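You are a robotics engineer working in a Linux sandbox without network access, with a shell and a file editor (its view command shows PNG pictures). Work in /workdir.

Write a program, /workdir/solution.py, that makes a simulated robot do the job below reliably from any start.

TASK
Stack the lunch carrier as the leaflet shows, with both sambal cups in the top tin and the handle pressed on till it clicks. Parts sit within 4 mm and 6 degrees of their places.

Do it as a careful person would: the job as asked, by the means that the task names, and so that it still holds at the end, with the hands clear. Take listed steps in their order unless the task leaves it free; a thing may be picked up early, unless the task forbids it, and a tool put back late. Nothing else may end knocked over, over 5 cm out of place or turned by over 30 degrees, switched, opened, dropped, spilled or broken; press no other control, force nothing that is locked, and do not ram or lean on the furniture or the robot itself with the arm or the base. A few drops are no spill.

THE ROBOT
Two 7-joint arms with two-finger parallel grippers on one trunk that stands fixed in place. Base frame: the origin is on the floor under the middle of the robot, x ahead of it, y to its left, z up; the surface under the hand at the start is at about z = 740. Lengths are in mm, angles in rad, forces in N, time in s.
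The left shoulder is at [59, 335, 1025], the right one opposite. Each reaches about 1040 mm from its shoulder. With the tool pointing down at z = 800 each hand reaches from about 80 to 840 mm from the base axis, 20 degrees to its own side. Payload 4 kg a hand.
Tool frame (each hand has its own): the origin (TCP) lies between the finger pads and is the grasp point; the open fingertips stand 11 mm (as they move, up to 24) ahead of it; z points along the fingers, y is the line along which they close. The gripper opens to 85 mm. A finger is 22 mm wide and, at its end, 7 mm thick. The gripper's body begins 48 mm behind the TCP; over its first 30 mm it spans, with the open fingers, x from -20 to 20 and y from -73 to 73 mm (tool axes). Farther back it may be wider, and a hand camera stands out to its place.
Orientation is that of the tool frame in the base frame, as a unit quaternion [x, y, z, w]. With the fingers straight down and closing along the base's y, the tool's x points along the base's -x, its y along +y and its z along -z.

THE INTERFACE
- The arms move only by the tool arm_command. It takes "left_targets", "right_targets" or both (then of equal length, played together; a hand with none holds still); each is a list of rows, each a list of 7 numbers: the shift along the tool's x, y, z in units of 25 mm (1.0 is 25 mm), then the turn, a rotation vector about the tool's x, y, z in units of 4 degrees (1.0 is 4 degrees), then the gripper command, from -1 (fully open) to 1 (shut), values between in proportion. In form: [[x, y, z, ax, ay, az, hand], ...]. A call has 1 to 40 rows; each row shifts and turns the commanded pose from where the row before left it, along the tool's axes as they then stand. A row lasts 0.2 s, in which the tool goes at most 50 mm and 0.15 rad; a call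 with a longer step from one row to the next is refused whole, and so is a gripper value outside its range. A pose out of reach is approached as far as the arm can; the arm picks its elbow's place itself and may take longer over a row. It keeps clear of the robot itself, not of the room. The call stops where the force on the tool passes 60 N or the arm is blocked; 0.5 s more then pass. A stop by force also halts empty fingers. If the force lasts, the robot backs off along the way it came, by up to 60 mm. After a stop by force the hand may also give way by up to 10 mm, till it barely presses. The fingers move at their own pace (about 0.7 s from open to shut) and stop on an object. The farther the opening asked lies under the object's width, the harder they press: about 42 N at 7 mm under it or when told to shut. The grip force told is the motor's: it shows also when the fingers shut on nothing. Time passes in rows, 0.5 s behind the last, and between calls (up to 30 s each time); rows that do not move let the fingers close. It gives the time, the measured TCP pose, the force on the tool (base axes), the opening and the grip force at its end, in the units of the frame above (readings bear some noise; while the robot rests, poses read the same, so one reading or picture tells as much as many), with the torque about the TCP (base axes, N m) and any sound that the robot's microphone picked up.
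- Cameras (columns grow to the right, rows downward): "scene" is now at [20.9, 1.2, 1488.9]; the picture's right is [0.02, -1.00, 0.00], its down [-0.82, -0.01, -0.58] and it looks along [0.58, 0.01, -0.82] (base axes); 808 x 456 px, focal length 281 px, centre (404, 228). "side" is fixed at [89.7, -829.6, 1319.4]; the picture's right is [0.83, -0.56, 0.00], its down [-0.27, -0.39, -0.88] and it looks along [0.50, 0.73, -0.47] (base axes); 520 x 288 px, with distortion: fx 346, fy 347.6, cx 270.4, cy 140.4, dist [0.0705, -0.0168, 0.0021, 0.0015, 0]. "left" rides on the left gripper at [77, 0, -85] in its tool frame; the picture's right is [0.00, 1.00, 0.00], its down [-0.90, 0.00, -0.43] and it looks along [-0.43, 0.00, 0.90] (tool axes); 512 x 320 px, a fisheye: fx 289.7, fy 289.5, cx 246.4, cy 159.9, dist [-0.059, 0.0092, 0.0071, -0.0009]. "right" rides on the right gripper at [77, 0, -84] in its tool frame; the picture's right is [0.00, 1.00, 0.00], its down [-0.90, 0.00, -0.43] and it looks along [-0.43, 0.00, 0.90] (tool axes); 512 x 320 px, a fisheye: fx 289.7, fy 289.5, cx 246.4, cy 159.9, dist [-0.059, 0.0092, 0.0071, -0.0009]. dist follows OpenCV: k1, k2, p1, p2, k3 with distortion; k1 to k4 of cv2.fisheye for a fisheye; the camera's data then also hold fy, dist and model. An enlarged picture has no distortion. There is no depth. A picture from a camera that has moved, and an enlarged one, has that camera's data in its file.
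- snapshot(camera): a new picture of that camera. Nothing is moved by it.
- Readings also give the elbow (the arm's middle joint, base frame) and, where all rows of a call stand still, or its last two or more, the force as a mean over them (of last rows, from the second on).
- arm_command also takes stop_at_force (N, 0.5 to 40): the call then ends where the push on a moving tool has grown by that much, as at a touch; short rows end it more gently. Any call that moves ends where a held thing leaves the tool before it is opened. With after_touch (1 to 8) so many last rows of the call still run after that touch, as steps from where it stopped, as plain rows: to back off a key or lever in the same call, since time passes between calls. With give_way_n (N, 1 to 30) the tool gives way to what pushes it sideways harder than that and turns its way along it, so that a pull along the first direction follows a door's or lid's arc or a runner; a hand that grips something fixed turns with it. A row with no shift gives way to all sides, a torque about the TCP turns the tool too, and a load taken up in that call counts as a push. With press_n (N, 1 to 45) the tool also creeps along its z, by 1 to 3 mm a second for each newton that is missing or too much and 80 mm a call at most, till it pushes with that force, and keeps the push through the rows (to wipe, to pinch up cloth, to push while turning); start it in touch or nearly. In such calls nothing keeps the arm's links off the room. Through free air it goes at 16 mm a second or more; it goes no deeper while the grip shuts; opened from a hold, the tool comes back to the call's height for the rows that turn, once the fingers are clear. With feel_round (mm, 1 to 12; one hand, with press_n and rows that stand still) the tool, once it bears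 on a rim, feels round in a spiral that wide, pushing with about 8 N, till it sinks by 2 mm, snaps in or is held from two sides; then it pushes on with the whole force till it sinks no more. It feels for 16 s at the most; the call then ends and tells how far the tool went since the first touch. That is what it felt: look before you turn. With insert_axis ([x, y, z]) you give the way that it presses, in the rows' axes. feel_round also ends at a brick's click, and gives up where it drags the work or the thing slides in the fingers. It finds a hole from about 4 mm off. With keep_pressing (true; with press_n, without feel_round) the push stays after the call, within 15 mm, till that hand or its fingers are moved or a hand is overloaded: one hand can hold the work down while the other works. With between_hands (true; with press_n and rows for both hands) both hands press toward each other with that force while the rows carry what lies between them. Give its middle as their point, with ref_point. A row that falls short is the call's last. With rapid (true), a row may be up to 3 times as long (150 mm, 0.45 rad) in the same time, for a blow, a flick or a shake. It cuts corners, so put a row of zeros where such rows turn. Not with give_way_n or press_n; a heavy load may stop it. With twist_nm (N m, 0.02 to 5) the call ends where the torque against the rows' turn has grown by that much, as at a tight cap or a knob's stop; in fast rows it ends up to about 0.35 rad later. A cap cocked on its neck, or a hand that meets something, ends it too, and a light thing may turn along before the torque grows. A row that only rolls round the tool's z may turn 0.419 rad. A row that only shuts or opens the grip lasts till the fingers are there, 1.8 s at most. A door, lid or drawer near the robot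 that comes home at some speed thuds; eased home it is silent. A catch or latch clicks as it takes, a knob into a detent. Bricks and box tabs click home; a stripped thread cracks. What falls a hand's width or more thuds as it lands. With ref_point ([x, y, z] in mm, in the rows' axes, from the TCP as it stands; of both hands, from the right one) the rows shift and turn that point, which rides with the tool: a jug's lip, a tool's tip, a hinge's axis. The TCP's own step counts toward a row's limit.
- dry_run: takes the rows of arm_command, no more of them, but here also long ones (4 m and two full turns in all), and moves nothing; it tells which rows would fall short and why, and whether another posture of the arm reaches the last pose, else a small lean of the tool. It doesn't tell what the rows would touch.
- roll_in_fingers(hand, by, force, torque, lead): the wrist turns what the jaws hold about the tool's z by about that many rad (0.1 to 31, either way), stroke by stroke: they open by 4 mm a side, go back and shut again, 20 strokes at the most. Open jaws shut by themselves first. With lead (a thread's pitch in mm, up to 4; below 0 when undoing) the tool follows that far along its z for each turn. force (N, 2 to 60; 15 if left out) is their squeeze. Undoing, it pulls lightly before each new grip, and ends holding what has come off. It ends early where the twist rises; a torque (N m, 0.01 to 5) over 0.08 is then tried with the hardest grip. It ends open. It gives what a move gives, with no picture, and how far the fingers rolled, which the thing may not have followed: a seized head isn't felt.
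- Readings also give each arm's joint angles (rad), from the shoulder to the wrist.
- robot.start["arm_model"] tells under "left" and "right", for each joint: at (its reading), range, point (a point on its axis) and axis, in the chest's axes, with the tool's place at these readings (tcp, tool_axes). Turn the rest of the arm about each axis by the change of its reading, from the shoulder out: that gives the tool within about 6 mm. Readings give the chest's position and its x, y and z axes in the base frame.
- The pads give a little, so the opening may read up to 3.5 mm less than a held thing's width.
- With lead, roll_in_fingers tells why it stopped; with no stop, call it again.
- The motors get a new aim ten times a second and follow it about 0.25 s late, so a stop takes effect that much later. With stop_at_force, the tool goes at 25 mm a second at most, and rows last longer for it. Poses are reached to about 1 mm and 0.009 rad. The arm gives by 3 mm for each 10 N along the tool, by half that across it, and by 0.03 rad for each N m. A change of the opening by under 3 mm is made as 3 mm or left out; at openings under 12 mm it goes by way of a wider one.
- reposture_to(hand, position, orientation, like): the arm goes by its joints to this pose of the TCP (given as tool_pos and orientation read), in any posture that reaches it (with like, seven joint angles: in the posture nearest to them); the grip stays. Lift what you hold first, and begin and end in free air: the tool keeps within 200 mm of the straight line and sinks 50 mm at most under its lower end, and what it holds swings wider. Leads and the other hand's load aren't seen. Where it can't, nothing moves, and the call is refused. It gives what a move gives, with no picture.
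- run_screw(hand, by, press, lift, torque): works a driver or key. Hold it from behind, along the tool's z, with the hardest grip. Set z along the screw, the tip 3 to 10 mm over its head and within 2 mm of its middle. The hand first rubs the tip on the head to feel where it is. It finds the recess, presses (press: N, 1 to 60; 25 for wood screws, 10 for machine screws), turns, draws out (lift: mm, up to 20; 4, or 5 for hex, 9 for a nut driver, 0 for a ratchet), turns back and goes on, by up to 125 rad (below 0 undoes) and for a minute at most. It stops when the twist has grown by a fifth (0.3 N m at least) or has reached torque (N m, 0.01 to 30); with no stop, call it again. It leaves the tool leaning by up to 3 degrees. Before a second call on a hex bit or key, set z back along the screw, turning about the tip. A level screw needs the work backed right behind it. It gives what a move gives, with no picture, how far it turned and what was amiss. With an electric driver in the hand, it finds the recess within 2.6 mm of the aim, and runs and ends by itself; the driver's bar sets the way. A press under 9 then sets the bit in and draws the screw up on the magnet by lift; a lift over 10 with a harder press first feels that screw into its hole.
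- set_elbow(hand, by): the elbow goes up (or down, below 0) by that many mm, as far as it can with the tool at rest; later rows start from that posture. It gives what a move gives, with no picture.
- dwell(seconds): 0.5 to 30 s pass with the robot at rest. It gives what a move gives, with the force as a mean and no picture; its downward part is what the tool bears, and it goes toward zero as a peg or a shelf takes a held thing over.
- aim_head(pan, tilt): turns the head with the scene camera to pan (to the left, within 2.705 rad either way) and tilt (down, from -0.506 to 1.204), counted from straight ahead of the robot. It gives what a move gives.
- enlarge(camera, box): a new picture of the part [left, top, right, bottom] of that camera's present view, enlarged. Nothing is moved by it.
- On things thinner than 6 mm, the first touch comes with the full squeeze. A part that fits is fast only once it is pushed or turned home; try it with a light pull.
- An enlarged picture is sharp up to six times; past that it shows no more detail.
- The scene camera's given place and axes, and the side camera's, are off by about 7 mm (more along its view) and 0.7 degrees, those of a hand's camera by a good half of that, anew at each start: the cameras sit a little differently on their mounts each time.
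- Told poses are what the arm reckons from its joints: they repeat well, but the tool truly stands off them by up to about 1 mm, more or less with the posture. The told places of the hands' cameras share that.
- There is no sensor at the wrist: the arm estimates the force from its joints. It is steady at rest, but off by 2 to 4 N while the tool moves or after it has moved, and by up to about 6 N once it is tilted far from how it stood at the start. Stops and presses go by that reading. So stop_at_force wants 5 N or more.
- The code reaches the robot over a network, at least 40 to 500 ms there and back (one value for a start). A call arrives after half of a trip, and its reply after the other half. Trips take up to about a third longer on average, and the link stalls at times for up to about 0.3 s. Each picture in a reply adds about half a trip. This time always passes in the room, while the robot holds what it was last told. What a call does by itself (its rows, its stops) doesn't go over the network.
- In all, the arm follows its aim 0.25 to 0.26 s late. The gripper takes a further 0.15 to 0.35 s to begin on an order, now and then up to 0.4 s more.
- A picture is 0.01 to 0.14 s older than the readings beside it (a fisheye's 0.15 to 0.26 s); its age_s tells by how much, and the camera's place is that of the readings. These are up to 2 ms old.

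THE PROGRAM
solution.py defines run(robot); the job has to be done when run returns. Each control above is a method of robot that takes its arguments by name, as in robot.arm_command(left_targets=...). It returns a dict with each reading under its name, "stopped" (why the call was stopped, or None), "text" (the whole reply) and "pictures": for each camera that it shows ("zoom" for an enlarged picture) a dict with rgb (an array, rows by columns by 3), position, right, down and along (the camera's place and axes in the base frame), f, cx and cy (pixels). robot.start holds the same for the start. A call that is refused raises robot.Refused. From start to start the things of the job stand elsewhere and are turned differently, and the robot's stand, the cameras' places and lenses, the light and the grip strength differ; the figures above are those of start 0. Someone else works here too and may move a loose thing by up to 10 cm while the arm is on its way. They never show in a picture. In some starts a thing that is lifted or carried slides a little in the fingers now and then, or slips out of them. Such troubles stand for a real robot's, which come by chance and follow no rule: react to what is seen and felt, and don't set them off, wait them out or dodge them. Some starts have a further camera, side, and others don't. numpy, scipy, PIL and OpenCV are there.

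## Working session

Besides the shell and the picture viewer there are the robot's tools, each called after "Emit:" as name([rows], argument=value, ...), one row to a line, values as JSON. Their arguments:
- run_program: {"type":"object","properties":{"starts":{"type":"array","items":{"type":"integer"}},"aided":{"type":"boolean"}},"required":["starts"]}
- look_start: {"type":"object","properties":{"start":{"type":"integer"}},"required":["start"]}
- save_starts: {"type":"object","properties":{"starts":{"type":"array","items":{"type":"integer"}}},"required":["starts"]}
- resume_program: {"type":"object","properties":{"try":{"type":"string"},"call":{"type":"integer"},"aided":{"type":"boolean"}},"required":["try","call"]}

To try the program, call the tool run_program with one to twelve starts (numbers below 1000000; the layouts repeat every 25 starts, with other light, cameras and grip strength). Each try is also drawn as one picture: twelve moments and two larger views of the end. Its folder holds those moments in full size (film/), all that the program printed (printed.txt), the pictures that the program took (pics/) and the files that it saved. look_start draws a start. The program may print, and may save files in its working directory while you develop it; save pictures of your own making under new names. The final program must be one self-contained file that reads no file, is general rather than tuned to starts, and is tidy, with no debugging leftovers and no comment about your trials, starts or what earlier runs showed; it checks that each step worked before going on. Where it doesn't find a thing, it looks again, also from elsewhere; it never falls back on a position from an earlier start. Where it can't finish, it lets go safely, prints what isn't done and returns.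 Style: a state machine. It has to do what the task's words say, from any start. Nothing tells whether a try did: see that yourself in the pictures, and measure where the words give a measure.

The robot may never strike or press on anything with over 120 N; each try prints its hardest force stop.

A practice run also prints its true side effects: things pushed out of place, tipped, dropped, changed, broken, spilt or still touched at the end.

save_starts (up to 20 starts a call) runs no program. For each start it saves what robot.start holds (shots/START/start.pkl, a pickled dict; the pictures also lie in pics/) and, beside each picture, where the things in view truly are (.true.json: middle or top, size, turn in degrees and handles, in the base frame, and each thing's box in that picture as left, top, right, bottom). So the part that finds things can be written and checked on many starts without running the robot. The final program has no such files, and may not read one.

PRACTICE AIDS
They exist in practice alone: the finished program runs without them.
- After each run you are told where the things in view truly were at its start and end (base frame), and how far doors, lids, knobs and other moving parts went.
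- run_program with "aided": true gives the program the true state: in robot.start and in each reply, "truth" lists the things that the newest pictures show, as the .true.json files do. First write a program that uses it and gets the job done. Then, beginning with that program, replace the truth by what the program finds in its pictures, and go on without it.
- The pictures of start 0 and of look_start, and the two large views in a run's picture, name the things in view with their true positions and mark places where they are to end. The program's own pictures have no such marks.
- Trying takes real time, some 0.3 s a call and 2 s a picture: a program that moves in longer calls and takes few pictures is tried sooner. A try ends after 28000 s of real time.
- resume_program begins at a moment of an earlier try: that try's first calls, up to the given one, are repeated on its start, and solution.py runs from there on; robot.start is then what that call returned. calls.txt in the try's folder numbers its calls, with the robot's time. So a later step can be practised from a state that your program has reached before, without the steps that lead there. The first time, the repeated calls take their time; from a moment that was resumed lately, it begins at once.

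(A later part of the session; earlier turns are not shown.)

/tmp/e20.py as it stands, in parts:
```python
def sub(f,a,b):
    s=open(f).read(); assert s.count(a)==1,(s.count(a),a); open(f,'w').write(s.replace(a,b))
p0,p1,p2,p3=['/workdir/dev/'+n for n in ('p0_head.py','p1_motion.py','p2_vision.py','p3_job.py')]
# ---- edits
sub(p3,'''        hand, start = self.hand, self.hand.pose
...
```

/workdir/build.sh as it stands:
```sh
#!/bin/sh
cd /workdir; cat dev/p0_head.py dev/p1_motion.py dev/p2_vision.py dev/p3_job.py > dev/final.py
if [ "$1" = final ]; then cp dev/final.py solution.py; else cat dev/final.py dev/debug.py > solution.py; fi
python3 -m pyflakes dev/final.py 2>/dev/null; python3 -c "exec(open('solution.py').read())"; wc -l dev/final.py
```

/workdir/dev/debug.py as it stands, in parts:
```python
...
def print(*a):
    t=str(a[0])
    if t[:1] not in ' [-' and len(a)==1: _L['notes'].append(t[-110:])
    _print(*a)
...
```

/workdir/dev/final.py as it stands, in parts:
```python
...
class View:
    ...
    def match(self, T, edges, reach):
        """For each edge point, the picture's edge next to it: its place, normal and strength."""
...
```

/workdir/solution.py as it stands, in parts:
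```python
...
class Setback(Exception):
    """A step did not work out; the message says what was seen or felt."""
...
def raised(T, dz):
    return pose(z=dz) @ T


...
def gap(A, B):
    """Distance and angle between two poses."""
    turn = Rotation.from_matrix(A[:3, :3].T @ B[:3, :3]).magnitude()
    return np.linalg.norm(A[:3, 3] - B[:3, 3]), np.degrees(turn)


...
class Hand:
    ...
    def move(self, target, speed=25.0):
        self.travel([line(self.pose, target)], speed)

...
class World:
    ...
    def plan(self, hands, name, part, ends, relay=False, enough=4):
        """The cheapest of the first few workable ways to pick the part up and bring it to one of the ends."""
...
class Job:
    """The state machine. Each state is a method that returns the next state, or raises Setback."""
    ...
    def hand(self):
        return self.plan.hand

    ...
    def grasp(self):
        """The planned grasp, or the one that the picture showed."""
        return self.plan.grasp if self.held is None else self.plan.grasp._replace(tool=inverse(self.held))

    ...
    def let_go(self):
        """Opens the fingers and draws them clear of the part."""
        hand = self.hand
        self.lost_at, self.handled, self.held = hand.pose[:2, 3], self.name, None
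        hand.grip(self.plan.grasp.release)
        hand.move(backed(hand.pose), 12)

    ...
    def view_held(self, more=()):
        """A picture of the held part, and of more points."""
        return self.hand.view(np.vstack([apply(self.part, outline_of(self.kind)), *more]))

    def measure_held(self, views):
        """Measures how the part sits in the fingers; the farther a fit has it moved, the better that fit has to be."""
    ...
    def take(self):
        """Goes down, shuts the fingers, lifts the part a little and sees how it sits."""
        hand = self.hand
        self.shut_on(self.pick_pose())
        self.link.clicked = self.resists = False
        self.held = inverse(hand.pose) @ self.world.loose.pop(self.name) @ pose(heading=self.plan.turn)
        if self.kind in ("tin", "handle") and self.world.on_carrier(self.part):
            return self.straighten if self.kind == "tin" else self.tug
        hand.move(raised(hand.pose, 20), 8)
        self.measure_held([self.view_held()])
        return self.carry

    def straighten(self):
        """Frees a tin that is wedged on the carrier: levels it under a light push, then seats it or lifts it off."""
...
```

Emit:
run_program(starts=[151,156,160,166,194,174])

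```text
start 151: the program ran to its end; ended at 775 s after 315 calls; force stops 0; side effects: none; picture: runs/041_start151/film.png
truly, at the start (base frame, mm): lunch carrier frame middle [671.0, -35.0, 863.0], turned -84.0 degrees; green lunch tin middle [759.0, -250.0, 763.0], turned -78.0 degrees; yellow lunch tin middle [589.0, 431.0, 763.0], turned -70.0 degrees; blue lunch tin middle [561.0, -223.0, 763.0], turned -74.0 degrees; pink lunch tin middle [735.0, 136.0, 763.0], turned -169.0 degrees; cream lunch tin middle [555.0, 150.0, 763.0], turned -96.0 degrees; sambal cup middle [868.0, -415.0, 753.0], turned 118.0 degrees; sambal cup middle [733.0, -569.0, 753.0], turned -16.0 degrees; lunch carrier lid middle [551.0, -413.0, 756.0], turned -54.0 degrees; lunch carrier handle middle [791.0, 295.0, 749.0], turned 20.0 degrees
truly, at the end (base frame, mm): lunch carrier frame middle [645.0, -55.0, 863.0], turned -101.0 degrees; green lunch tin middle [644.0, -56.0, 767.0], turned -101.0 degrees; yellow lunch tin middle [645.0, -55.0, 809.0], turned -101.0 degrees; blue lunch tin middle [645.0, -56.0, 851.0], turned -101.0 degrees; pink lunch tin middle [646.0, -54.0, 893.0], turned -101.0 degrees; cream lunch tin middle [645.0, -55.0, 935.0], turned -101.0 degrees; sambal cup middle [641.0, -83.0, 932.0], turned -164.0 degrees; sambal cup middle [651.0, -26.0, 932.0], turned 63.0 degrees; lunch carrier lid middle [644.0, -54.0, 968.0], turned 176.0 degrees; lunch carrier handle middle [645.0, -55.0, 1003.0], turned 80.0 degrees
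align
      fit#273 lid s2.0 sup 0.82 d [ 1.2 -0.4  0.   0.  -0.  -0. ]
      fit#273 lid s4.0 sup 0.82 d [ 1.2 -0.4  0.   0.  -0.  -0. ]
      fit#273 lid s10.0 sup 0.82 d [ 1.2 -0.4  0.   0.  -0.1 -0. ]
      fit#273 lid s18.0 sup 0.82 d [ 1.2 -0.4  0.  -0.  -0.1 -0. ]
      fit#273 tin s4 sup 0.76 d [-0.5 -0.1 -0.5  0.   0.   0. ]
      off [-0.1 -0.4 47.  -0.2 -0.1 -0.1] F [0.3 0.9 0.8] w 22.1
[680s #275] lid seat
      off [-0.3  0.1 -0.   0.2  0.1  0.1] F [-0.2 -1.   5.1] w 22.1
[687s #278] lid release
[690s #280] lid inspect
      fit#282 lid s5 sup 1.00 d [0.8 1.3 0.  0.  0.  0. ]
      fit#282 frame s1.2 sup 0.89 d [ 0.  -1.  -0.7 -0.   0.   0. ]
      fit#282 lid s3 sup 1.00 d [-0.   1.   0.   0.   0.1  0.1]
[695s #282] handle survey
      seen 2 of 2 missing set()
[701s #285] handle choose
      plan left  1.4 lean -1.0 end [ 644.3  -54.4 1027.    79.1]
[701s #285] handle look
      fit#287 handle s14.0 sup 0.73 d [-1.3 -0.9 -0.2  0.  -0.1  0. ]
      fit#289 handle s4.0 sup 0.76 d [ 0.5 -0.5 -0.1  0.   0.5  0. ]
[713s #289] handle take
      fit#294 handle s2.0 sup 0.84 d [-0.2 -0.7 -0.6 -0.2  0.4  0.7]
      fit#294 handle s4.0 sup 0.86 d [-0.2 -0.7 -0.6 -0.2  0.4  0.6]
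      fit#294 handle s10.0 sup 0.86 d [-0.2 -0.7 -0.6 -0.2  0.4  0.7]
      fit#294 handle s18.0 sup 0.81 d [-0.2 -0.7 -0.5 -0.1  0.4  0.9]
[721s #294] handle carry
[729s #295] handle align
      fit#297 handle s2.0 sup 0.84 d [ 0.2 -0.   1.1 -0.1  0.  -0.9]
      fit#297 handle s4.0 sup 0.85 d [ 0.2 -0.   1.2 -0.1  0.  -0.9]
      fit#297 handle s10.0 sup 0.85 d [ 0.2 -0.   1.2 -0.1  0.  -0.9]
      fit#297 handle s18.0 sup 0.85 d [ 0.2 -0.   1.2 -0.1  0.  -0.9]
      fit#297 lid s4 sup 0.84 d [ 1.7 -1.6  1.1  0.   0.   0. ]
      fit#297 frame s4 sup 0.96 d [ 1.9 -0.9  0.4  0.   0.   0. ]
      off [-0.2  0.7 30.3 -0.1  0.2 -0.1] F [ 0.8 -1.5  1.5] w 16.1
[731s #298] handle thread
      fit#301 handle s2.0 sup 0.86 d [ 0.  -0.   0.2  0.  -0.1 -0.1]
      off [-0.  -0.   9.7 -0.1 -0.3  0.1] F [-0.1 -1.   2. ] w 16.1
[736s #301] handle seat
      off [ 0.5 -0.9  1.6  0.4  0.  -0.5] F [ 0.3 -0.7  7.3] w 16.1
[739s #302] handle press
      heard snap
      off [ 0.1 -1.8  0.4  0.5  0.2 -1.1] F [ 0.5 -2.   7.9] w 16.1
[761s #310] handle release
[765s #312] handle inspect
      fit#313 handle s3 sup 0.83 d [ 0.1 -1.3  0.   0.6 -0.1 -1. ]
[765s #313] None finish
The lunch carrier is stacked and its handle is fast.
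t 775 calls 315
The lunch carrier is stacked and its handle is fast.

start 156: the program ran to its end; ended at 736 s after 308 calls; force stops 0; side effects: none; picture: runs/041_start156/film.png
truly, at the start (base frame, mm): lunch carrier frame middle [695.0, 20.0, 863.0], turned 2.0 degrees; green lunch tin middle [675.0, -176.0, 763.0], turned 49.0 degrees; yellow lunch tin middle [485.0, 438.0, 763.0], turned 16.0 degrees; blue lunch tin middle [467.0, -218.0, 763.0], turned -164.0 degrees; pink lunch tin middle [668.0, 239.0, 763.0], turned -93.0 degrees; cream lunch tin middle [493.0, 49.0, 763.0], turned -62.0 degrees; sambal cup middle [741.0, -353.0, 753.0], turned -67.0 degrees; sambal cup middle [622.0, -407.0, 753.0], turned 76.0 degrees; lunch carrier lid middle [477.0, -463.0, 756.0], turned -159.0 degrees; lunch carrier handle middle [726.0, 421.0, 749.0], turned -90.0 degrees
truly, at the end (base frame, mm): lunch carrier frame middle [662.0, 15.0, 863.0], turned 22.0 degrees; green lunch tin middle [661.0, 16.0, 767.0], turned 22.0 degrees; yellow lunch tin middle [661.0, 15.0, 809.0], turned -158.0 degrees; blue lunch tin middle [662.0, 14.0, 851.0], turned -158.0 degrees; pink lunch tin middle [662.0, 15.0, 893.0], turned -158.0 degrees; cream lunch tin middle [663.0, 16.0, 935.0], turned -158.0 degrees; sambal cup middle [691.0, 27.0, 932.0], turned -93.0 degrees; sambal cup middle [638.0, 5.0, 932.0], turned 53.0 degrees; lunch carrier lid middle [662.0, 16.0, 968.0], turned -77.0 degrees; lunch carrier handle middle [662.0, 15.0, 1003.0], turned 22.0 degrees
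p 0.76 d [ 1.1 -0.4 -0.8  0.1  0.   0. ]
      fit#274 lid s20 sup 0.72 d [-0.7  0.3 -0.   0.   0.   0. ]
      fit#274 lid s8 sup 0.72 d [ 0. -0. -0.  0.  0.  0.]
      fit#274 frame s1.2 sup 0.77 d [ 1.  -0.4 -0.5  0.1  0.   0. ]
      fit#274 frame s3 sup 0.76 d [ 1.1 -0.4 -0.6  0.1  0.   0. ]
      fit#274 lid s3 sup 0.74 d [-1.   0.4 -0.1  0.  -0.4  0. ]
[656s #274] handle survey
      seen 2 of 2 missing set()
[661s #277] handle choose
      plan left  0.5 lean 0.0 end [ 661.8   15.3 1027.    21.9]
[661s #277] handle look
      fit#279 handle s14.0 sup 0.85 d [ 0.2 -0.4  2.3  0.  -0.2  0. ]
      fit#281 handle s4.0 sup 0.79 d [-0.1 -0.4 -0.2  0.  -0.1  0. ]
[672s #281] handle take
      fit#286 handle s2.0 sup 0.81 d [-0.3 -0.4 -0.4  0.1 -0.6  1.2]
      fit#286 handle s4.0 sup 0.81 d [-0.3 -0.4 -0.4  0.1 -0.6  1.1]
      fit#286 handle s10.0 sup 0.82 d [-0.3 -0.4 -0.5  0.  -0.6  1.3]
      fit#286 handle s18.0 sup 0.80 d [-0.3 -0.4 -0.4  0.  -0.6  1.2]
[680s #286] handle carry
[687s #287] handle align
      fit#289 handle s2.0 sup 0.76 d [ 1.8  0.1  0.6  0.5 -0.2 -1.7]
      fit#289 handle s4.0 sup 0.79 d [ 1.6 -0.2  0.6 -0.1  0.2 -1.7]
      fit#289 handle s10.0 sup 0.79 d [ 1.6 -0.3  0.6 -0.2  0.2 -1.8]
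      fit#289 handle s18.0 sup 0.79 d [ 1.6 -0.3  0.6 -0.1  0.2 -1.7]
      fit#289 lid s4 sup 1.00 d [ 0.6 -0.1  1.1  0.   0.   0. ]
      fit#289 frame s4 sup 0.89 d [ 0.5 -0.4  0.5  0.   0.   0. ]
      off [-0.1 -0.2 29.8  0.1 -0.2 -0.1] F [ 2.8  3.6 -1. ] w 15.5
[690s #290] handle thread
      fit#293 handle s2.0 sup 0.79 d [ 0.3  0.1 -0.5  0.7 -0.2 -0.2]
      fit#293 handle s4.0 sup 0.84 d [ 0.1 -0.3 -0.5  0.1  0.1 -0.1]
      fit#293 handle s10.0 sup 0.81 d [ 0.3  0.1 -0.5  0.6 -0.1 -0.2]
      fit#293 handle s18.0 sup 0.84 d [ 0.2 -0.2 -0.5  0.1  0.1 -0.1]
      off [ 0.1  0.6  9.9 -0.  -0.1 -0.1] F [2.  2.1 1. ] w 15.5
[694s #293] handle seat
      off [-0.1 -0.2  1.2 -0.1 -0.   0.2] F [1.9 2.2 6.6] w 16.0
[697s #294] handle press
      heard snap
      off [-0.4 -0.9  0.5 -0.3 -0.1 -0.5] F [3.2 1.2 4.8] w 15.5
[725s #304] handle release
[730s #306] handle inspect
      fit#307 handle s3 sup 0.81 d [-0.5 -0.8  0.2  0.3 -0.1 -1.5]
[730s #307] None finish
The lunch carrier is stacked and its handle is fast.
t 736 calls 308
rm was stopped in row 5 (right hand): the held thing left the tool; the commanded pose is now the measured one
cream, align: the carrier is not where it was last seen
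The lunch carrier is stacked and its handle is fast.

start 160: the program ran to its end; ended at 722 s after 314 calls; force stops 0; side effects: none; picture: runs/041_start160/film.png
truly, at the start (base frame, mm): lunch carrier frame middle [704.0, -54.0, 863.0], turned 98.0 degrees; green lunch tin middle [655.0, -226.0, 763.0], turned 175.0 degrees; yellow lunch tin middle [547.0, 360.0, 763.0], turned 95.0 degrees; blue lunch tin middle [474.0, -211.0, 763.0], turned 107.0 degrees; pink lunch tin middle [706.0, 108.0, 763.0], turned -177.0 degrees; cream lunch tin middle [516.0, 178.0, 763.0], turned -100.0 degrees; sambal cup middle [762.0, -486.0, 753.0], turned 130.0 degrees; sambal cup middle [659.0, -440.0, 753.0], turned 119.0 degrees; lunch carrier lid middle [485.0, -408.0, 756.0], turned 104.0 degrees; lunch carrier handle middle [690.0, 319.0, 749.0], turned 91.0 degrees
truly, at the end (base frame, mm): lunch carrier frame middle [669.0, -55.0, 863.0], turned 81.0 degrees; green lunch tin middle [668.0, -54.0, 767.0], turned -99.0 degrees; yellow lunch tin middle [668.0, -55.0, 809.0], turned 81.0 degrees; blue lunch tin middle [669.0, -56.0, 851.0], turned 81.0 degrees; pink lunch tin middle [668.0, -55.0, 893.0], turned 81.0 degrees; cream lunch tin middle [668.0, -54.0, 935.0], turned -99.0 degrees; sambal cup middle [664.0, -82.0, 932.0], turned -149.0 degrees; sambal cup middle [673.0, -25.0, 932.0], turned 155.0 degrees; lunch carrier lid middle [668.0, -54.0, 968.0], turned -54.0 degrees; lunch carrier handle middle [669.0, -55.0, 1003.0], turned 80.0 degrees
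 align
      fit#275 lid s2.0 sup 0.88 d [-0.1 -0.4  0.  -0.   0.4  0.2]
      fit#275 tin s4 sup 0.80 d [-0.   1.7 -0.8  0.   0.   0. ]
      off [ 0.3 -0.4 47.1 -0.2 -0.1  0.2] F [-0.8  0.3 -1. ] w 22.1
[640s #276] lid seat
      off [ 0.1 -0.1 -0.5 -0.   0.1  0.1] F [-2.5  0.8  4.9] w 22.1
[646s #279] lid release
[650s #281] lid inspect
      fit#283 lid s5 sup 0.98 d [-0.1  0.1 -0.4  0.   0.   0. ]
      fit#283 frame s1.2 sup 0.92 d [-0.2 -2.  -1.  -0.   0.   0. ]
      fit#283 lid s3 sup 0.99 d [ 0.3  2.  -0.4  0.   0.2 -0. ]
[655s #283] handle survey
      seen 2 of 2 missing set()
[660s #286] handle choose
      plan left  0.1 lean 0.0 end [ 669.5  -54.8 1027.    80.9]
[660s #286] handle look
      fit#288 handle s14.0 sup 0.86 d [ 0.  -1.4 -1.8  0.   0.2  0. ]
      fit#290 handle s4.0 sup 0.85 d [ 0.5 -0.8 -0.1  0.   0.2  0. ]
[671s #290] handle take
      fit#295 handle s2.0 sup 0.81 d [ 0.  -1.4 -0.2  0.   0.5  0.6]
      fit#295 handle s4.0 sup 0.88 d [-0.1 -1.3 -0.2 -0.1  0.6  0.5]
[678s #295] handle carry
[685s #296] handle align
      fit#298 handle s2.0 sup 0.80 d [-0.1 -0.4 -0.2 -0.2  0.  -1.2]
      fit#298 handle s4.0 sup 0.79 d [-0.1 -0.4 -0.2 -0.2 -0.  -1.2]
      fit#298 handle s10.0 sup 0.82 d [-0.1 -0.4 -0.2 -0.2 -0.  -1.2]
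      fit#298 handle s18.0 sup 0.80 d [-0.1 -0.4 -0.2 -0.2  0.  -1.2]
      fit#298 lid s4 sup 0.75 d [-1.3 -1.3  0.8  0.   0.   0. ]
      fit#298 lid s14 sup 0.75 d [-1.3 -1.2  0.8  0.   0.   0. ]
      fit#298 frame s4 sup 0.79 d [-1.5  0.1 -1.6  0.   0.   0. ]
      off [ 0.2  0.1 30.4 -0.2 -0.   0.1] F [-0.4 -0.2 -1.2] w 16.0
[687s #299] handle thread
      fit#302 handle s2.0 sup 0.82 d [-0.1  0.  -0.2 -0.1  0.   0.1]
      fit#302 handle s4.0 sup 0.82 d [-0.1  0.  -0.2 -0.1  0.   0.2]
      fit#302 handle s10.0 sup 0.80 d [-0.1 -0.  -0.2 -0.   0.   0.1]
      fit#302 handle s18.0 sup 0.80 d [-0.1 -0.  -0.2 -0.1  0.   0.1]
      off [-0.4 -0.6  9.1  0.1  0.2 -0.3] F [ 0.8 -1.3  1.5] w 15.7
[691s #302] handle seat
      off [ 0.5 -0.3  1.3 -0.   0.2  0.1] F [ 1.5 -2.2  5.6] w 16.0
[694s #303] handle press
      heard snap
      off [ 0.5 -0.7  0.1 -0.1  0.1 -0.6] F [ 3.6 -2.4  3.7] w 15.7
[709s #309] handle release
[714s #311] handle inspect
      fit#312 handle s3 sup 0.83 d [ 0.7 -1.   0.1 -0.6  0.3 -1.2]
[714s #312] None finish
The lunch carrier is stacked and its handle is fast.
t 722 calls 314
lid, inspect: it sits 3.6 mm and 0 degrees off its place
The lunch carrier is stacked and its handle is fast.

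start 166: the program ran to its end; ended at 710 s after 273 calls; force stops 0; side effects: none; picture: runs/041_start166/film.png
truly, at the start (base frame, mm): lunch carrier frame middle [687.0, 76.0, 863.0], turned -112.0 degrees; green lunch tin middle [698.0, -137.0, 763.0], turned -5.0 degrees; yellow lunch tin middle [449.0, 500.0, 763.0], turned -111.0 degrees; blue lunch tin middle [517.0, -162.0, 763.0], turned 115.0 degrees; pink lunch tin middle [448.0, 55.0, 763.0], turned -106.0 degrees; cream lunch tin middle [503.0, 298.0, 763.0], turned 100.0 degrees; sambal cup middle [836.0, -363.0, 753.0], turned 180.0 degrees; sambal cup middle [512.0, -398.0, 753.0], turned 61.0 degrees; lunch carrier lid middle [619.0, -331.0, 756.0], turned -180.0 degrees; lunch carrier handle middle [717.0, 435.0, 749.0], turned -32.0 degrees
truly, at the end (base frame, mm): lunch carrier frame middle [653.0, 77.0, 863.0], turned -94.0 degrees; green lunch tin middle [652.0, 76.0, 767.0], turned 87.0 degrees; yellow lunch tin middle [653.0, 77.0, 809.0], turned -93.0 degrees; blue lunch tin middle [654.0, 78.0, 851.0], turned 87.0 degrees; pink lunch tin middle [654.0, 77.0, 893.0], turned -93.0 degrees; cream lunch tin middle [654.0, 77.0, 935.0], turned 86.0 degrees; sambal cup middle [656.0, 107.0, 932.0], turned -94.0 degrees; sambal cup middle [652.0, 48.0, 932.0], turned 13.0 degrees; lunch carrier lid middle [653.0, 77.0, 968.0], turned -168.0 degrees; lunch carrier handle middle [653.0, 77.0, 1003.0], turned 87.0 degrees
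]
[574s #223] lid take
      fit#228 lid s2.0 sup 1.00 d [-2.6  1.3 -0.3 -0.   0.  -0. ]
[582s #228] lid carry
[590s #229] lid align
      fit#231 lid s2.0 sup 0.90 d [ 0.5  0.2  1.1  0.  -0.1  0.2]
      fit#231 tin s4 sup 0.86 d [-1.9 -1.2  0.8  0.   0.   0. ]
      off [ 0.1  0.2 47.4 -0.3 -0.3 -0.1] F [-0.7  1.7  0.2] w 21.6
[595s #232] lid seat
      off [-0.2 -0.1  1.  -0.1  0.1 -0. ] F [-0.9 -2.3  3.8] w 21.6
[602s #235] lid release
[606s #237] lid inspect
      fit#239 lid s5 sup 0.88 d [ 0.1  1.4 -0.7  0.   0.   0. ]
      fit#239 frame s1.2 sup 0.92 d [-0.   0.3 -1.2  0.3  0.   0. ]
      fit#239 lid s3 sup 0.95 d [ 0.2 -0.1 -0.5  0.   0.7 -0.5]
[611s #239] handle survey
      seen 2 of 2 missing set()
[617s #242] handle choose
      plan left  0.8 lean 0.0 end [ 653.3   76.1 1027.    86.6]
[617s #242] handle look
      fit#244 handle s14.0 sup 0.91 d [-0.3 -1.3  1.2  0.  -0.9  0. ]
      fit#246 handle s4.0 sup 0.92 d [ 0.6 -1.1  0.1  0.  -0.1  0. ]
[638s #246] handle take
      fit#251 handle s2.0 sup 0.83 d [-0.4 -1.3 -0.   0.1 -0.   1.1]
      fit#251 handle s4.0 sup 0.83 d [-0.4 -1.3 -0.   0.  -0.   1.1]
      fit#251 handle s10.0 sup 0.85 d [-0.4 -1.2  0.  -0.  -0.   1.1]
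      fit#251 handle s18.0 sup 0.86 d [-0.4 -1.3 -0.   0.  -0.   1.1]
[646s #251] handle carry
[657s #253] handle align
      fit#255 handle s2.0 sup 0.83 d [ 1.9  0.5  0.4 -0.5  0.1  1.3]
      fit#255 handle s4.0 sup 0.82 d [ 1.9  0.5  0.4 -0.4  0.1  1.4]
      fit#255 handle s10.0 sup 0.82 d [ 1.9  0.5  0.4 -0.5  0.1  1.4]
      fit#255 handle s18.0 sup 0.81 d [ 1.9  0.4  0.4 -0.5  0.1  1.4]
      fit#255 lid s4 sup 0.72 d [ 1.3 -1.   1.6  0.   0.   0. ]
      fit#255 lid s14 sup 0.68 d [ 1.6 -1.3  1.4  0.   0.   0. ]
      fit#255 frame s4 sup 0.89 d [ 1.6  0.1 -1.7  0.   0.   0. ]
      off [-0.1  0.2 30.   0.1 -0.  -0.2] F [ 1.5 -2.8  3. ] w 15.6
[660s #256] handle thread
      fit#259 handle s2.0 sup 0.87 d [-0.5 -0.1 -0.3  0.1 -0.2  0. ]
      off [ 0.2 -0.6 10.1 -0.1 -0.1  0.1] F [ 2.9 -1.8  4.5] w 15.6
[664s #259] handle seat
      off [-0.3 -0.5  2.1 -0.   0.1  0.2] F [ 2.8 -2.3  5. ] w 15.6
[668s #260] handle press
      heard snap
      off [-0.5 -0.7  1.   0.1  0.1 -0.3] F [ 4.7 -2.   6.7] w 15.6
[691s #268] handle release
[695s #270] handle inspect
      fit#271 handle s3 sup 0.86 d [-0.5 -2.2  0.3  0.7 -0.2 -1.1]
[695s #271] None finish
The lunch carrier is stacked and its handle is fast.
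t 710 calls 273
The lunch carrier is stacked and its handle is fast.

start 194: the program ran to its end; ended at 712 s after 320 calls; force stops 0; side effects: none; picture: runs/041_start194/film.png
truly, at the start (base frame, mm): lunch carrier frame middle [710.0, 104.0, 863.0], turned -117.0 degrees; green lunch tin middle [663.0, -132.0, 763.0], turned 146.0 degrees; yellow lunch tin middle [543.0, 521.0, 763.0], turned -144.0 degrees; blue lunch tin middle [440.0, -46.0, 763.0], turned -10.0 degrees; pink lunch tin middle [707.0, 315.0, 763.0], turned 161.0 degrees; cream lunch tin middle [470.0, 193.0, 763.0], turned 46.0 degrees; sambal cup middle [561.0, -383.0, 753.0], turned 55.0 degrees; sambal cup middle [732.0, -400.0, 753.0], turned 99.0 degrees; lunch carrier lid middle [484.0, -203.0, 756.0], turned -172.0 degrees; lunch carrier handle middle [839.0, 506.0, 749.0], turned 87.0 degrees
truly, at the end (base frame, mm): lunch carrier frame middle [681.0, 123.0, 863.0], turned -135.0 degrees; green lunch tin middle [681.0, 124.0, 767.0], turned -135.0 degrees; yellow lunch tin middle [681.0, 123.0, 809.0], turned 46.0 degrees; blue lunch tin middle [682.0, 123.0, 851.0], turned 46.0 degrees; pink lunch tin middle [682.0, 122.0, 893.0], turned -135.0 degrees; cream lunch tin middle [682.0, 122.0, 935.0], turned 45.0 degrees; sambal cup middle [702.0, 142.0, 932.0], turned 54.0 degrees; sambal cup middle [662.0, 102.0, 932.0], turned -37.0 degrees; lunch carrier lid middle [681.0, 123.0, 968.0], turned -158.0 degrees; lunch carrier handle middle [681.0, 123.0, 1003.0], turned 45.0 degrees
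7.3 -0.1 -0.1  0.1] F [ 1.5 -0.3  0.2] w 21.6
[579s #257] lid seat
      off [-0.  -0.   0.4 -0.1 -0.   0. ] F [-0.5 -1.   3.4] w 21.6
[587s #262] lid release
[591s #264] lid inspect
      fit#266 lid s5 sup 0.99 d [0.3 2.5 0.2 0.  0.  0. ]
      fit#266 frame s1.2 sup 0.85 d [-0.5 -1.3 -0.4 -0.1  0.   0. ]
      fit#266 frame s3 sup 0.85 d [-0.5 -1.3 -0.4 -0.1  0.   0. ]
      fit#266 lid s3 sup 0.99 d [ 0.5  1.3  0.2  0.   0.1 -0.2]
[595s #266] handle survey
      seen 1 of 2 missing set()
[599s #269] handle choose
      plan left relay 7.3 lean 0.0 end [490.   0. 748.   0.]
[599s #269] handle look
      fit#271 handle s14.0 sup 0.91 d [ 0.7 -1.1  3.   0.  -0.3  0. ]
      fit#273 handle s4.0 sup 0.85 d [ 0.8 -1.9 -1.5  0.  -0.3  0. ]
[614s #273] handle take
      fit#278 handle s2.0 sup 0.93 d [-1.  -0.3  0.3 -0.2 -0.3  1.5]
[621s #278] handle carry
[630s #279] handle set_down
      fit#280 handle s2.0 sup 0.90 d [ 0.6 -0.   1.6  0.3  0.1 -0.1]
[637s #284] handle survey
      seen 2 of 2 missing set()
[642s #287] handle choose
      plan left  0.1 lean 0.0 end [ 680.8  121.7 1027.    44.6]
[642s #287] handle look
      fit#289 handle s14.0 sup 0.79 d [-1.6 -0.1  1.5  0.  -0.5  0. ]
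      fit#291 handle s4.0 sup 0.87 d [-0.2 -0.5 -0.2  0.  -0.   0. ]
[654s #291] handle take
      fit#296 handle s2.0 sup 0.85 d [-0.4 -0.5  0.1 -0.2 -0.5  0.5]
[661s #296] handle carry
[668s #297] handle align
      fit#299 handle s2.0 sup 0.87 d [-0.1 -0.4 -0.3  0.3  0.2 -0.6]
      fit#299 lid s4 sup 0.89 d [-2.2 -3.1  0.7  0.   0.   0. ]
      fit#299 frame s4 sup 0.83 d [-0.9 -0.5 -1.3  0.   0.   0. ]
      off [-0.4 -0.1 30.1 -0.2 -0.  -0.1] F [ 8.4 -3.8  4. ] w 15.7
[672s #302] handle thread
      fit#307 handle s2.0 sup 0.83 d [ 0.3  0.1 -0.4 -0.1  0.1 -0.5]
      fit#307 handle s4.0 sup 0.83 d [ 0.3  0.1 -0.4 -0.1  0.1 -0.5]
      fit#307 handle s10.0 sup 0.86 d [ 0.3  0.1 -0.3 -0.1  0.1 -0.5]
      off [-0.3 -0.5  9.4 -0.1  0.5  0. ] F [ 8.5 -3.2  5.3] w 15.7
[678s #307] handle seat
      off [-0.5 -0.   2.  -0.1 -0.4 -0.4] F [ 8.8 -4.   8.9] w 15.7
[680s #308] handle press
      heard snap
      off [-0.5 -1.   1.2 -0.2 -0.3 -1. ] F [10.5 -4.7  8.1] w 15.7
[701s #316] handle release
[705s #318] handle inspect
      fit#319 handle s3 sup 0.86 d [-0.3 -1.1  0.9  0.3 -0.2 -1. ]
[705s #319] None finish
The lunch carrier is stacked and its handle is fast.
t 712 calls 320
cream, look: it is not where it was last seen
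The lunch carrier is stacked and its handle is fast.

start 174: the program ran to its end; ended at 744 s after 308 calls; force stops 0; side effects: none; picture: runs/041_start174/film.png
truly, at the start (base frame, mm): lunch carrier frame middle [675.0, -32.0, 863.0], turned 89.0 degrees; green lunch tin middle [660.0, -237.0, 763.0], turned 166.0 degrees; yellow lunch tin middle [446.0, 370.0, 763.0], turned 165.0 degrees; blue lunch tin middle [481.0, -102.0, 763.0], turned 87.0 degrees; pink lunch tin middle [647.0, 137.0, 763.0], turned -12.0 degrees; cream lunch tin middle [465.0, 109.0, 763.0], turned -93.0 degrees; sambal cup middle [481.0, -249.0, 753.0], turned -117.0 degrees; sambal cup middle [604.0, -530.0, 753.0], turned -10.0 degrees; lunch carrier lid middle [474.0, -377.0, 756.0], turned -117.0 degrees; lunch carrier handle middle [584.0, 338.0, 749.0], turned -87.0 degrees
truly, at the end (base frame, mm): lunch carrier frame middle [647.0, -52.0, 863.0], turned 72.0 degrees; green lunch tin middle [646.0, -52.0, 767.0], turned 72.0 degrees; yellow lunch tin middle [646.0, -52.0, 809.0], turned -108.0 degrees; blue lunch tin middle [647.0, -53.0, 851.0], turned 72.0 degrees; pink lunch tin middle [646.0, -53.0, 893.0], turned 72.0 degrees; cream lunch tin middle [646.0, -52.0, 935.0], turned -107.0 degrees; sambal cup middle [655.0, -25.0, 932.0], turned 136.0 degrees; sambal cup middle [637.0, -80.0, 932.0], turned -27.0 degrees; lunch carrier lid middle [645.0, -54.0, 968.0], turned -90.0 degrees; lunch carrier handle middle [647.0, -52.0, 1003.0], turned 72.0 degrees
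   0.1]
      fit#255 tin s4 sup 0.90 d [ 0.2 -0.6 -0.6  0.   0.   0. ]
      off [ 0.1 -0.8 47.7  0.2 -0.3 -0.1] F [ 1.1 -0.4 -1.9] w 22.0
[613s #256] lid seat
      off [-0.   0.6 -0.5 -0.2 -0.   0.1] F [2.  1.3 1.2] w 22.0
[622s #261] lid release
[625s #263] lid inspect
      fit#265 lid s5 sup 0.81 d [-1.6  0.8 -0.6  0.   0.   0. ]
      fit#265 frame s1.2 sup 0.86 d [ 1.9 -0.9 -1.4  0.2  0.   0. ]
      fit#265 lid s3 sup 0.80 d [-1.9  0.9 -0.6  0.  -0.1  0.1]
[627s #265] handle survey
      seen 2 of 2 missing set()
[632s #268] handle choose
      plan left  0.8 lean 0.0 end [ 647.2  -52.1 1027.    72.3]
[632s #268] handle look
      fit#270 handle s14.0 sup 0.84 d [ 1.4 -0.5  1.4  0.   1.   0. ]
      fit#272 handle s4.0 sup 0.00 d [-5.7  0.7  3.9  0.   3.3  0. ]
handle, look: it is not where it was last seen
[644s #272] handle recover
[644s #272] handle survey
      seen 2 of 2 missing set()
[650s #275] handle choose
      plan left  0.6 lean 0.0 end [ 647.2  -52.1 1027.    72.3]
[650s #275] handle look
      fit#277 handle s14.0 sup 0.92 d [ 1.2 -0.7  0.5  0.   0.8  0. ]
      fit#279 handle s4.0 sup 0.90 d [ 0.3 -0.8 -0.5  0.  -0.1  0. ]
[666s #279] handle take
      fit#284 handle s2.0 sup 0.87 d [ 0.2 -0.9 -1.3  0.5  0.1  0.4]
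[674s #284] handle carry
[685s #286] handle align
      fit#288 handle s2.0 sup 0.82 d [ 1.3 -0.4  1.8 -0.6  0.  -0.5]
      fit#288 handle s4.0 sup 0.87 d [ 1.4 -0.5  1.8 -0.6  0.1 -0.1]
      fit#288 lid s4 sup 0.69 d [ 1.1 -1.8  0.8  0.   0.   0. ]
      fit#288 lid s14 sup 0.69 d [ 1.1 -1.9  0.8  0.   0.   0. ]
      fit#288 frame s4 sup 0.82 d [ 1.   0.7 -1.7  0.   0.   0. ]
      off [ 0.4  0.2 30.9 -0.3  0.2 -0.1] F [-1.9 -1.4  0.6] w 15.6
[687s #289] handle thread
      fit#292 handle s2.0 sup 0.86 d [-0.3  0.3 -0.8 -0.2 -0.  -1.3]
      off [ 0.1  0.2  9.5 -0.1 -0.3  0. ] F [-0.5 -0.3 -0.4] w 15.6
[692s #292] handle seat
      off [ 0.1 -0.9  1.8 -0.1 -0.  -0.1] F [ 1.8 -1.3  5.1] w 15.6
[694s #293] handle press
      heard snap
      off [ 0.5 -1.7  0.2  0.   0.3 -0.9] F [ 1.6 -2.9  5.4] w 15.6
[725s #303] handle release
[730s #305] handle inspect
      fit#306 handle s3 sup 0.84 d [ 0.6 -2.1 -0.3  0.2  0.2 -1. ]
[730s #306] None finish
The lunch carrier is stacked and its handle is fast.
t 744 calls 308
arm was stopped in row 7 (left hand): the held thing left the tool; the commanded pose is now the measured one
handle, look: it is not where it was last seen
The lunch carrier is stacked and its handle is fast.
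```

```bash
cd /workdir; for s in 151 156 160 166 194 174; do echo == $s; grep -v "^ \|^\[" runs/041_start$s/printed.txt | sed '/^t [0-9]* calls/,$d' | cut -c1-150; done; grep -n "" runs/041_start156/printed.txt | sed -n '/pink inspect/,/cup 1 survey/p' | cut -c1-150 | head -120; grep -A12 "pull_nearer" runs/041_start156/printed.txt | cut -c1-150
```

```text
== 151
The lunch carrier is stacked and its handle is fast.
== 156
green, carry: the right arm was stopped in row 5 (right hand): the held thing left the tool; the commanded pose is now the measured one
cream, align: the carrier is not where it was last seen
The lunch carrier is stacked and its handle is fast.
== 160
lid, inspect: it sits 3.6 mm and 0 degrees off its place
The lunch carrier is stacked and its handle is fast.
== 166
The lunch carrier is stacked and its handle is fast.
== 194
cream, look: it is not where it was last seen
The lunch carrier is stacked and its handle is fast.
== 174
pink, take: the left arm was stopped in row 7 (left hand): the held thing left the tool; the commanded pose is now the measured one
handle, look: it is not where it was last seen
The lunch carrier is stacked and its handle is fast.
143:[404s #163] pink inspect
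144:      fit#165 tin s5 sup 0.97 d [-0.3 -0.  -0.5  0.2  0.   0. ]
145:      fit#165 frame s1.2 sup 0.89 d [-0.3 -1.  -1.1 -0.2  0.   0. ]
146:      fit#165 tin s3 sup 0.97 d [ 0.5  1.1 -0.5  0.1  0.7 -0.2]
147:[413s #165] cream survey
148:      seen 6 of 6 missing set()
149:[419s #168] cream choose
150:      plan left  0.7 lean 10.0 end [ 668.4   38.3  958.  -178.4]
151:[419s #168] cream look
152:      fit#170 tin s14.0 sup 0.96 d [ 0.3 -0.7  0.4 -0.1  0.   0. ]
153:      fit#172 tin s4.0 sup 0.93 d [0.5 0.2 0.1 0.1 0.  0. ]
154:[434s #172] cream take
155:      fit#177 tin s2 sup 0.32 d [ 1.2 -2.3 -3.3 -0.9  1.4 -1. ]
156:      fit#177 tin s4 sup 0.39 d [ 4.3  1.4 -7.1 -4.   4.8 -2.5]
157:      fit#177 tin s10 sup 0.97 d [  4.8   2.3 -18.6  -5.2  -0.9  -1.4]
158:      fit#177 tin s18 sup 0.97 d [  4.6   2.4 -19.1  -5.3  -0.8  -1. ]
159:[441s #177] cream carry
160:[450s #178] cream align
161:      fit#180 tin s2 sup 0.46 d [ 1.7  0.6 -3.6 -3.9  2.6 -2.2]
162:      fit#180 tin s4 sup 0.56 d [ 1.1  1.1 -4.4 -4.6  4.8 -7. ]
163:      fit#180 tin s10 sup 0.64 d [  1.5  -0.9  -2.2  -1.9   6.9 -14.2]
164:      fit#180 tin s18 sup 0.97 d [  0.1  -4.5 -19.6   1.7  -8.3 -17.6]
165:      fit#180 tin s4 sup 0.36 d [-2.3 -4.2 -1.   0.   0.   0. ]
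166:      fit#180 tin s14 sup 0.51 d [ -6.  -12.9  -0.2   0.    0.    0. ]
167:cream, align: the carrier is not where it was last seen
168:[450s #180] cream recover
169:      fit#181 tin s2 sup 0.99 d [-0.1  0.   0.  -0.   0.1  0.1]
170:[450s #181] cream survey
171:      seen 5 of 5 missing set()
172:[458s #184] cream measure
173:      fit#186 tin s5 sup 0.95 d [-0.6 -0.9 -0.8  0.4  0.   0. ]
174:      fit#186 frame s1.2 sup 0.80 d [ 0.5  1.5 -1.6  0.3  0.   0. ]
175:      fit#186 frame s3 sup 0.80 d [ 0.5  1.5 -1.5  0.3  0.   0. ]
176:      scene [-0.15 -0.26  3.73 -0.16 -0.12 -0.24]
177:[470s #186] cream choose
178:      plan left  0 lean 10.0 end [ 661.3   15.   958.  -158. ]
179:[470s #186] cream carry
180:[480s #188] cream align
181:      fit#190 tin s2 sup 0.98 d [ 0.4  0.1 -0.6  0.1 -0.5 -0.7]
182:      fit#190 tin s4 sup 0.92 d [ 1.4  0.8 -0.5  0.   0.   0. ]
183:      fit#190 frame s3 sup 0.99 d [0.3 0.6 0.  0.  0.  0. ]
184:      off [ 0.3  0.1 88.3 -0.1 -0.   0.5] F [ 1.7  0.5 -0.5] w 2.4
185:[482s #191] cream thread
186:      fit#197 tin s2 sup 0.96 d [-0.5  0.6 -1.5  0.1 -0.4 -1. ]
187:      off [-0.3 -0.1 37.6 -0.  -0.3  0. ] F [ 1.5  1.4 -2.9] w 2.4
188:[491s #197] cream seat
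189:      off [-0.3 -0.4  0.4 -0.1  0.1  0.2] F [1.  1.6 3. ] w 2.4
190:[497s #200] cream release
191:[501s #202] cream inspect
192:      fit#204 tin s5 sup 0.95 d [ 0.6 -0.1 -0.6 -0.   0.   0. ]
193:      fit#204 frame s1.2 sup 0.93 d [-1.  -0.2 -1.6 -0.3  0.   0. ]
194:      fit#204 tin s3 sup 0.95 d [ 0.9  0.1 -0.8  0.2 -0.3  0.7]
195:[504s #204] cup 1 survey
[181s #62] green pull_nearer
[184s #63] green release
[188s #65] green inspect
      fit#67 tin s5 sup 0.97 d [-0.7  1.1  1.5 -1.   0.   0. ]
      fit#67 frame s1.2 sup 0.82 d [ 2.4 -0.8 -2.4  0.1  0.   0. ]
      fit#67 frame s3 sup 0.84 d [ 2.7 -0.7 -3.5  0.   0.   0. ]
      fit#67 tin s3 sup 0.95 d [-2.6  0.8  2.6 -0.2  0.8 -0.2]
[192s #67] yellow survey
      seen 9 of 9 missing set()
[197s #70] yellow choose
      plan left  1.0 lean 20.0 end [ 668.7   39.3  832.  -178.8]
[197s #70] yellow look
      fit#72 tin s14.0 sup 0.96 d [ 0.1 -0.   0.5 -0.1  0.   0. ]
```

View /workdir/runs/041_start156/film.png

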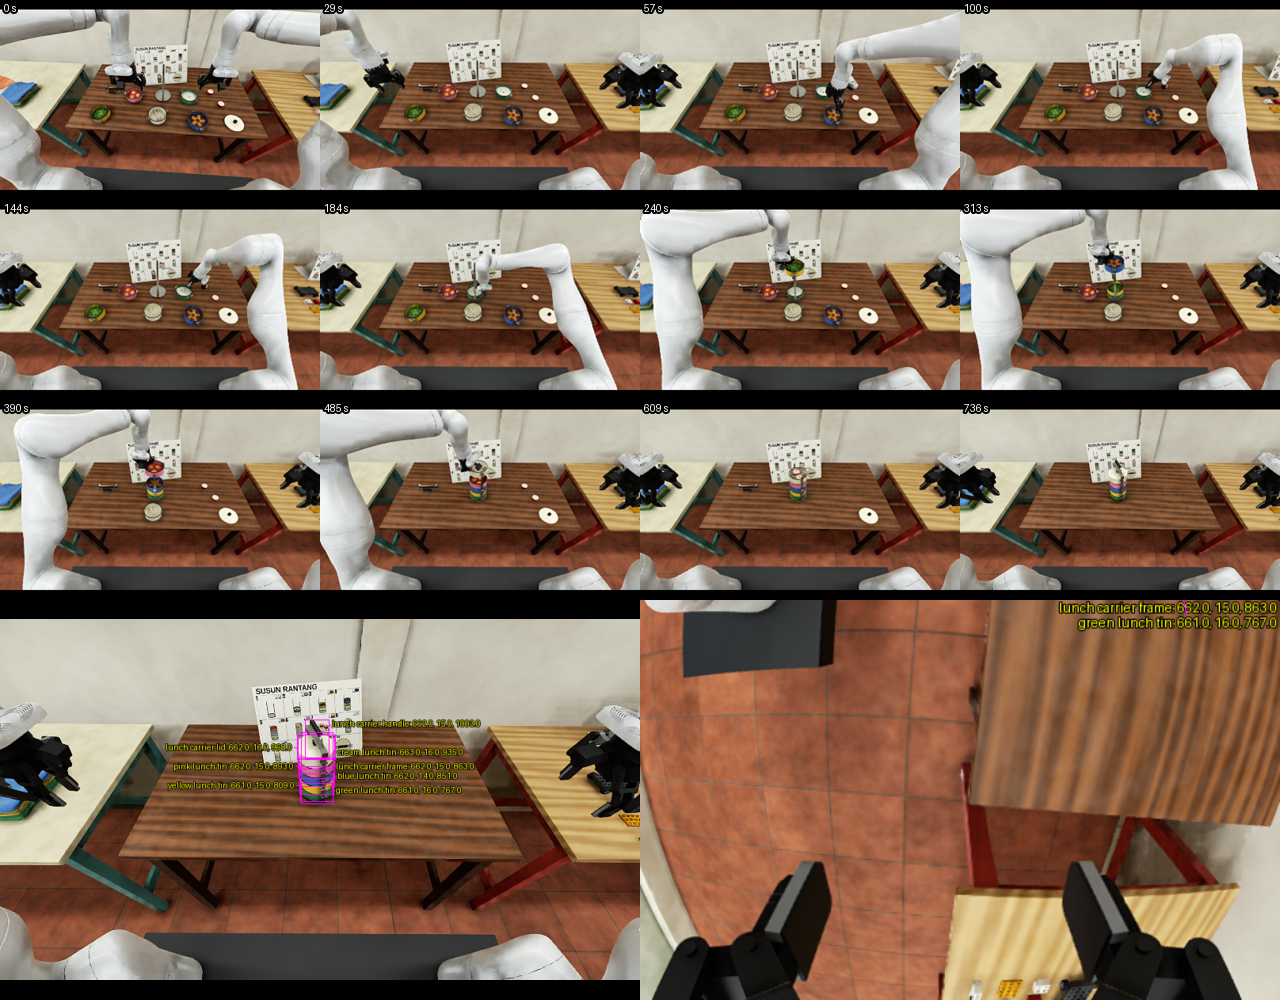

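```bash
cd /workdir && cat dev/slips.py | head -40; ls runs/041_start156/pics | sed -n '/^17[0-9]\|^18[0-2]/p' | tr '\n' ' '; python3 - <<'EOF'
import pickle,numpy as np
np.set_printoptions(suppress=True,linewidth=200)
s,c=pickle.load(open('runs/041_start156/calls.pkl','rb'))
for i in range(172,182):
    k,a,r=c[i]
    print(i+1,k,len(a.get('left_targets',[])),r.get('time'),r.get('left_tool_pos'),r.get('left_contact_force'),r.get('left_grip_width'),r.get('heard'),r.get('stopped'))
EOF
```

```text
import sys,pickle,glob,numpy as np
np.set_printoptions(suppress=True,precision=1,linewidth=200)
for d in sorted(glob.glob('runs/*_start*')):
    try: st,C=pickle.load(open(f'{d}/calls.pkl','rb'))
    except Exception: continue
    for i,(c,ar,r) in enumerate(C):
        if 'left the tool' in (r.get('stopped') or ''):
            s='left' if 'left_targets' in ar else 'right'
            p=[x[2] for x in C[:i] if s+'_tool_pos' in x[2]][-1]
            print(d,i+1,r['stopped'][11:18],'from',np.array(p[s+'_tool_pos']),'to',np.array(r[s+'_tool_pos']),'w',p[s+'_grip_width'],r[s+'_grip_width'],'gf',p[s+'_grip_force'],'dt',round(r['time']-p['time'],1),r.get('heard'))
170_zoom.json 170_zoom.png 176_zoom.json 176_zoom.png 178_zoom.json 178_zoom.png 179_zoom.json 179_zoom.png 173 arm_command 2 435.0 [457.7, 3.7, 823.6] [-1.4, 1.1, 0.7] 26.0 None None
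174 arm_command 10 437.7 [458.4, 3.0, 791.1] [1.1, 1.6, -0.3] 26.0 None None
175 arm_command 1 439.2 [458.3, 3.2, 791.0] [1.2, 1.6, -0.2] 4.1 None None
176 arm_command 7 441.3 [458.4, 3.4, 811.2] [1.1, 1.4, -3.4] 2.4 None None
177 enlarge 0 None None None None None None
178 arm_command 32 449.5 [640.9, 91.2, 1067.0] [0.7, -0.4, -0.2] 2.4 None None
179 enlarge 0 None None None None None None
180 enlarge 0 None None None None None None
181 enlarge 0 None None None None None None
182 arm_command 27 457.6 [340.5, 500.1, 1119.1] [0.5, 1.1, -1.8] 2.4 None None
```

```bash
cd /workdir && cat > dev/t53.py <<'EOF'
# how far do held parts move in the fingers, at the lift and in the carry? (debug logs)
import re,glob,numpy as np
rows=[]
for f in sorted(glob.glob('runs/0[1-4]*/printed.txt')):
    if int(f[5:8])<13 or int(f[5:8]) in (22,23,24,25,26,27,28,29): continue
    L=open(f).read().split('\n'); st=None; cur=[]
    def flush():
        if st and st[1] in('take','align','set_down') and cur:
            first=cur[0][0]; c=[x for x in cur if x[0]==first and x[1]==cur[0][1]][:4]
            # the held part's fits come first; keep those before the carrier's
            keep=[]
            for x in c:
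                if keep and x[2]<=keep[-1][2]: break
                keep.append(x)
            b=max(keep,key=lambda x:x[3]); rows.append((f[5:18],st[0],st[1],b[3],b[4]))
    for l in L:
        m=re.match(r'\[\d+s #\d+\] (.*) (\w+)$',l)
        if m: flush(); st=m.groups(); cur=[]; continue
        m=re.match(r'\s+fit#(\d+) (\w+) s([\d.]+) sup ([\d.]+) d \[([^\]]*)\]',l)
        if m: cur.append((m[1],m[2],float(m[3]),float(m[4]),np.array(m[5].split(),float)))
for stage in ('take','align','set_down'):
    R=[r for r in rows if r[2]==stage]; print(stage,len(R))
    for r in R:
        if np.linalg.norm(r[4][:3])>6 or np.abs(r[4][4:]).max()>6: print('   ',r[0],r[1],r[3],r[4])
EOF
python3 dev/t53.py
```

```text
take 347
    014_start2/pr cup 1 0.98 [ 0.1 -1.4 -1.8 -0.1 -2.9 10.5]
    041_start156/ cream 0.97 [  4.8   2.3 -18.6  -5.2  -0.9  -1.4]
align 313
    013_start2/pr yellow 0.95 [-0.1 -0.  -8.1  6.1  0.3 -0.8]
    017_start120/ pink 0.94 [-0.7  0.6 -8.3  5.5  0.1 -0.8]
    019_start1003 green 0.94 [ 0.1 -0.5 -8.1  5.5 -0.1 -0.9]
    033_start1035 cup 1 0.86 [-0.3 -0.5 -4.4  0.  10.2  0.4]
    041_start156/ cream 0.97 [  0.1  -4.5 -19.6   1.7  -8.3 -17.6]
    041_start160/ cup 1 0.87 [-0.1  0.  -3.4  0.  12.   0.5]
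set_down 39
    035_start1035 handle 0.82 [-1.5 -6.3  0.8  2.4  0.2  4.2]
    040_start169/ cup 2 0.99 [-0.6 -0.3 -6.3  0.  -0.2  0.7]
```

```bash
cd /workdir && cat > /tmp/e44.py <<'EOF'
exec(open('/tmp/e20.py').read().split('# ---- edits')[0])
sub(p3,'''        """Goes down, shuts the fingers, lifts the part a little and sees how it sits."""
''','''        """Goes down, shuts the fingers, lifts the part a little and sees how it sits; a poor hold is given up."""
''')
sub(p3,'''        hand.move(raised(hand.pose, 20), 8)
        self.measure_held([self.view_held()])
        return self.carry

    def straighten''','''        rest = self.part
        hand.move(raised(hand.pose, 20), 8)
        self.measure_held([self.view_held()])
        if gap(self.grasp.tool, self.plan.grasp.tool)[0] > 9:
            self.lower(rest, 6)
            self.let_go()
            raise Setback("it has slid to the fingertips")
        return self.carry

    def straighten''')
EOF
python3 /tmp/e44.py; awk 'length>120{print FILENAME": "FNR}' dev/p?_*.py
cat > dev/x11.py <<'EOF'


# ---- EXPERIMENT: the first grasp of some parts is 10 mm too shallow, unknown to the program
_X=set()
_so=Job.shut_on
def shut_on(self,pick):
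    if self.name in('green','blue','cream','lid') and self.name not in _X and self.plan.grasp.width!=3.2:
        _X.add(self.name); print('X: shallow grasp')
        _so(self,raised(pick,10.5)); h=self.hand
        self.world.loose[self.name]=raised(self.world.loose[self.name],10.5)
    else: _so(self,pick)
Job.shut_on=shut_on
_lo=Job.lower
def lower(self,target,force,speed=5.0):
    import inspect as _i
    if _i.stack()[1].function=='take': target=raised(target,-10.5)
    r=_lo(self,target,force,speed)
    if _i.stack()[1].function=='take': print('X: lowered, short',round(r,1))
    return r
Job.lower=lower
EOF
./build.sh && cat dev/x11.py >> solution.py && python3 -c "exec(open('solution.py').read())"
```

```text
2007 dev/final.py
```

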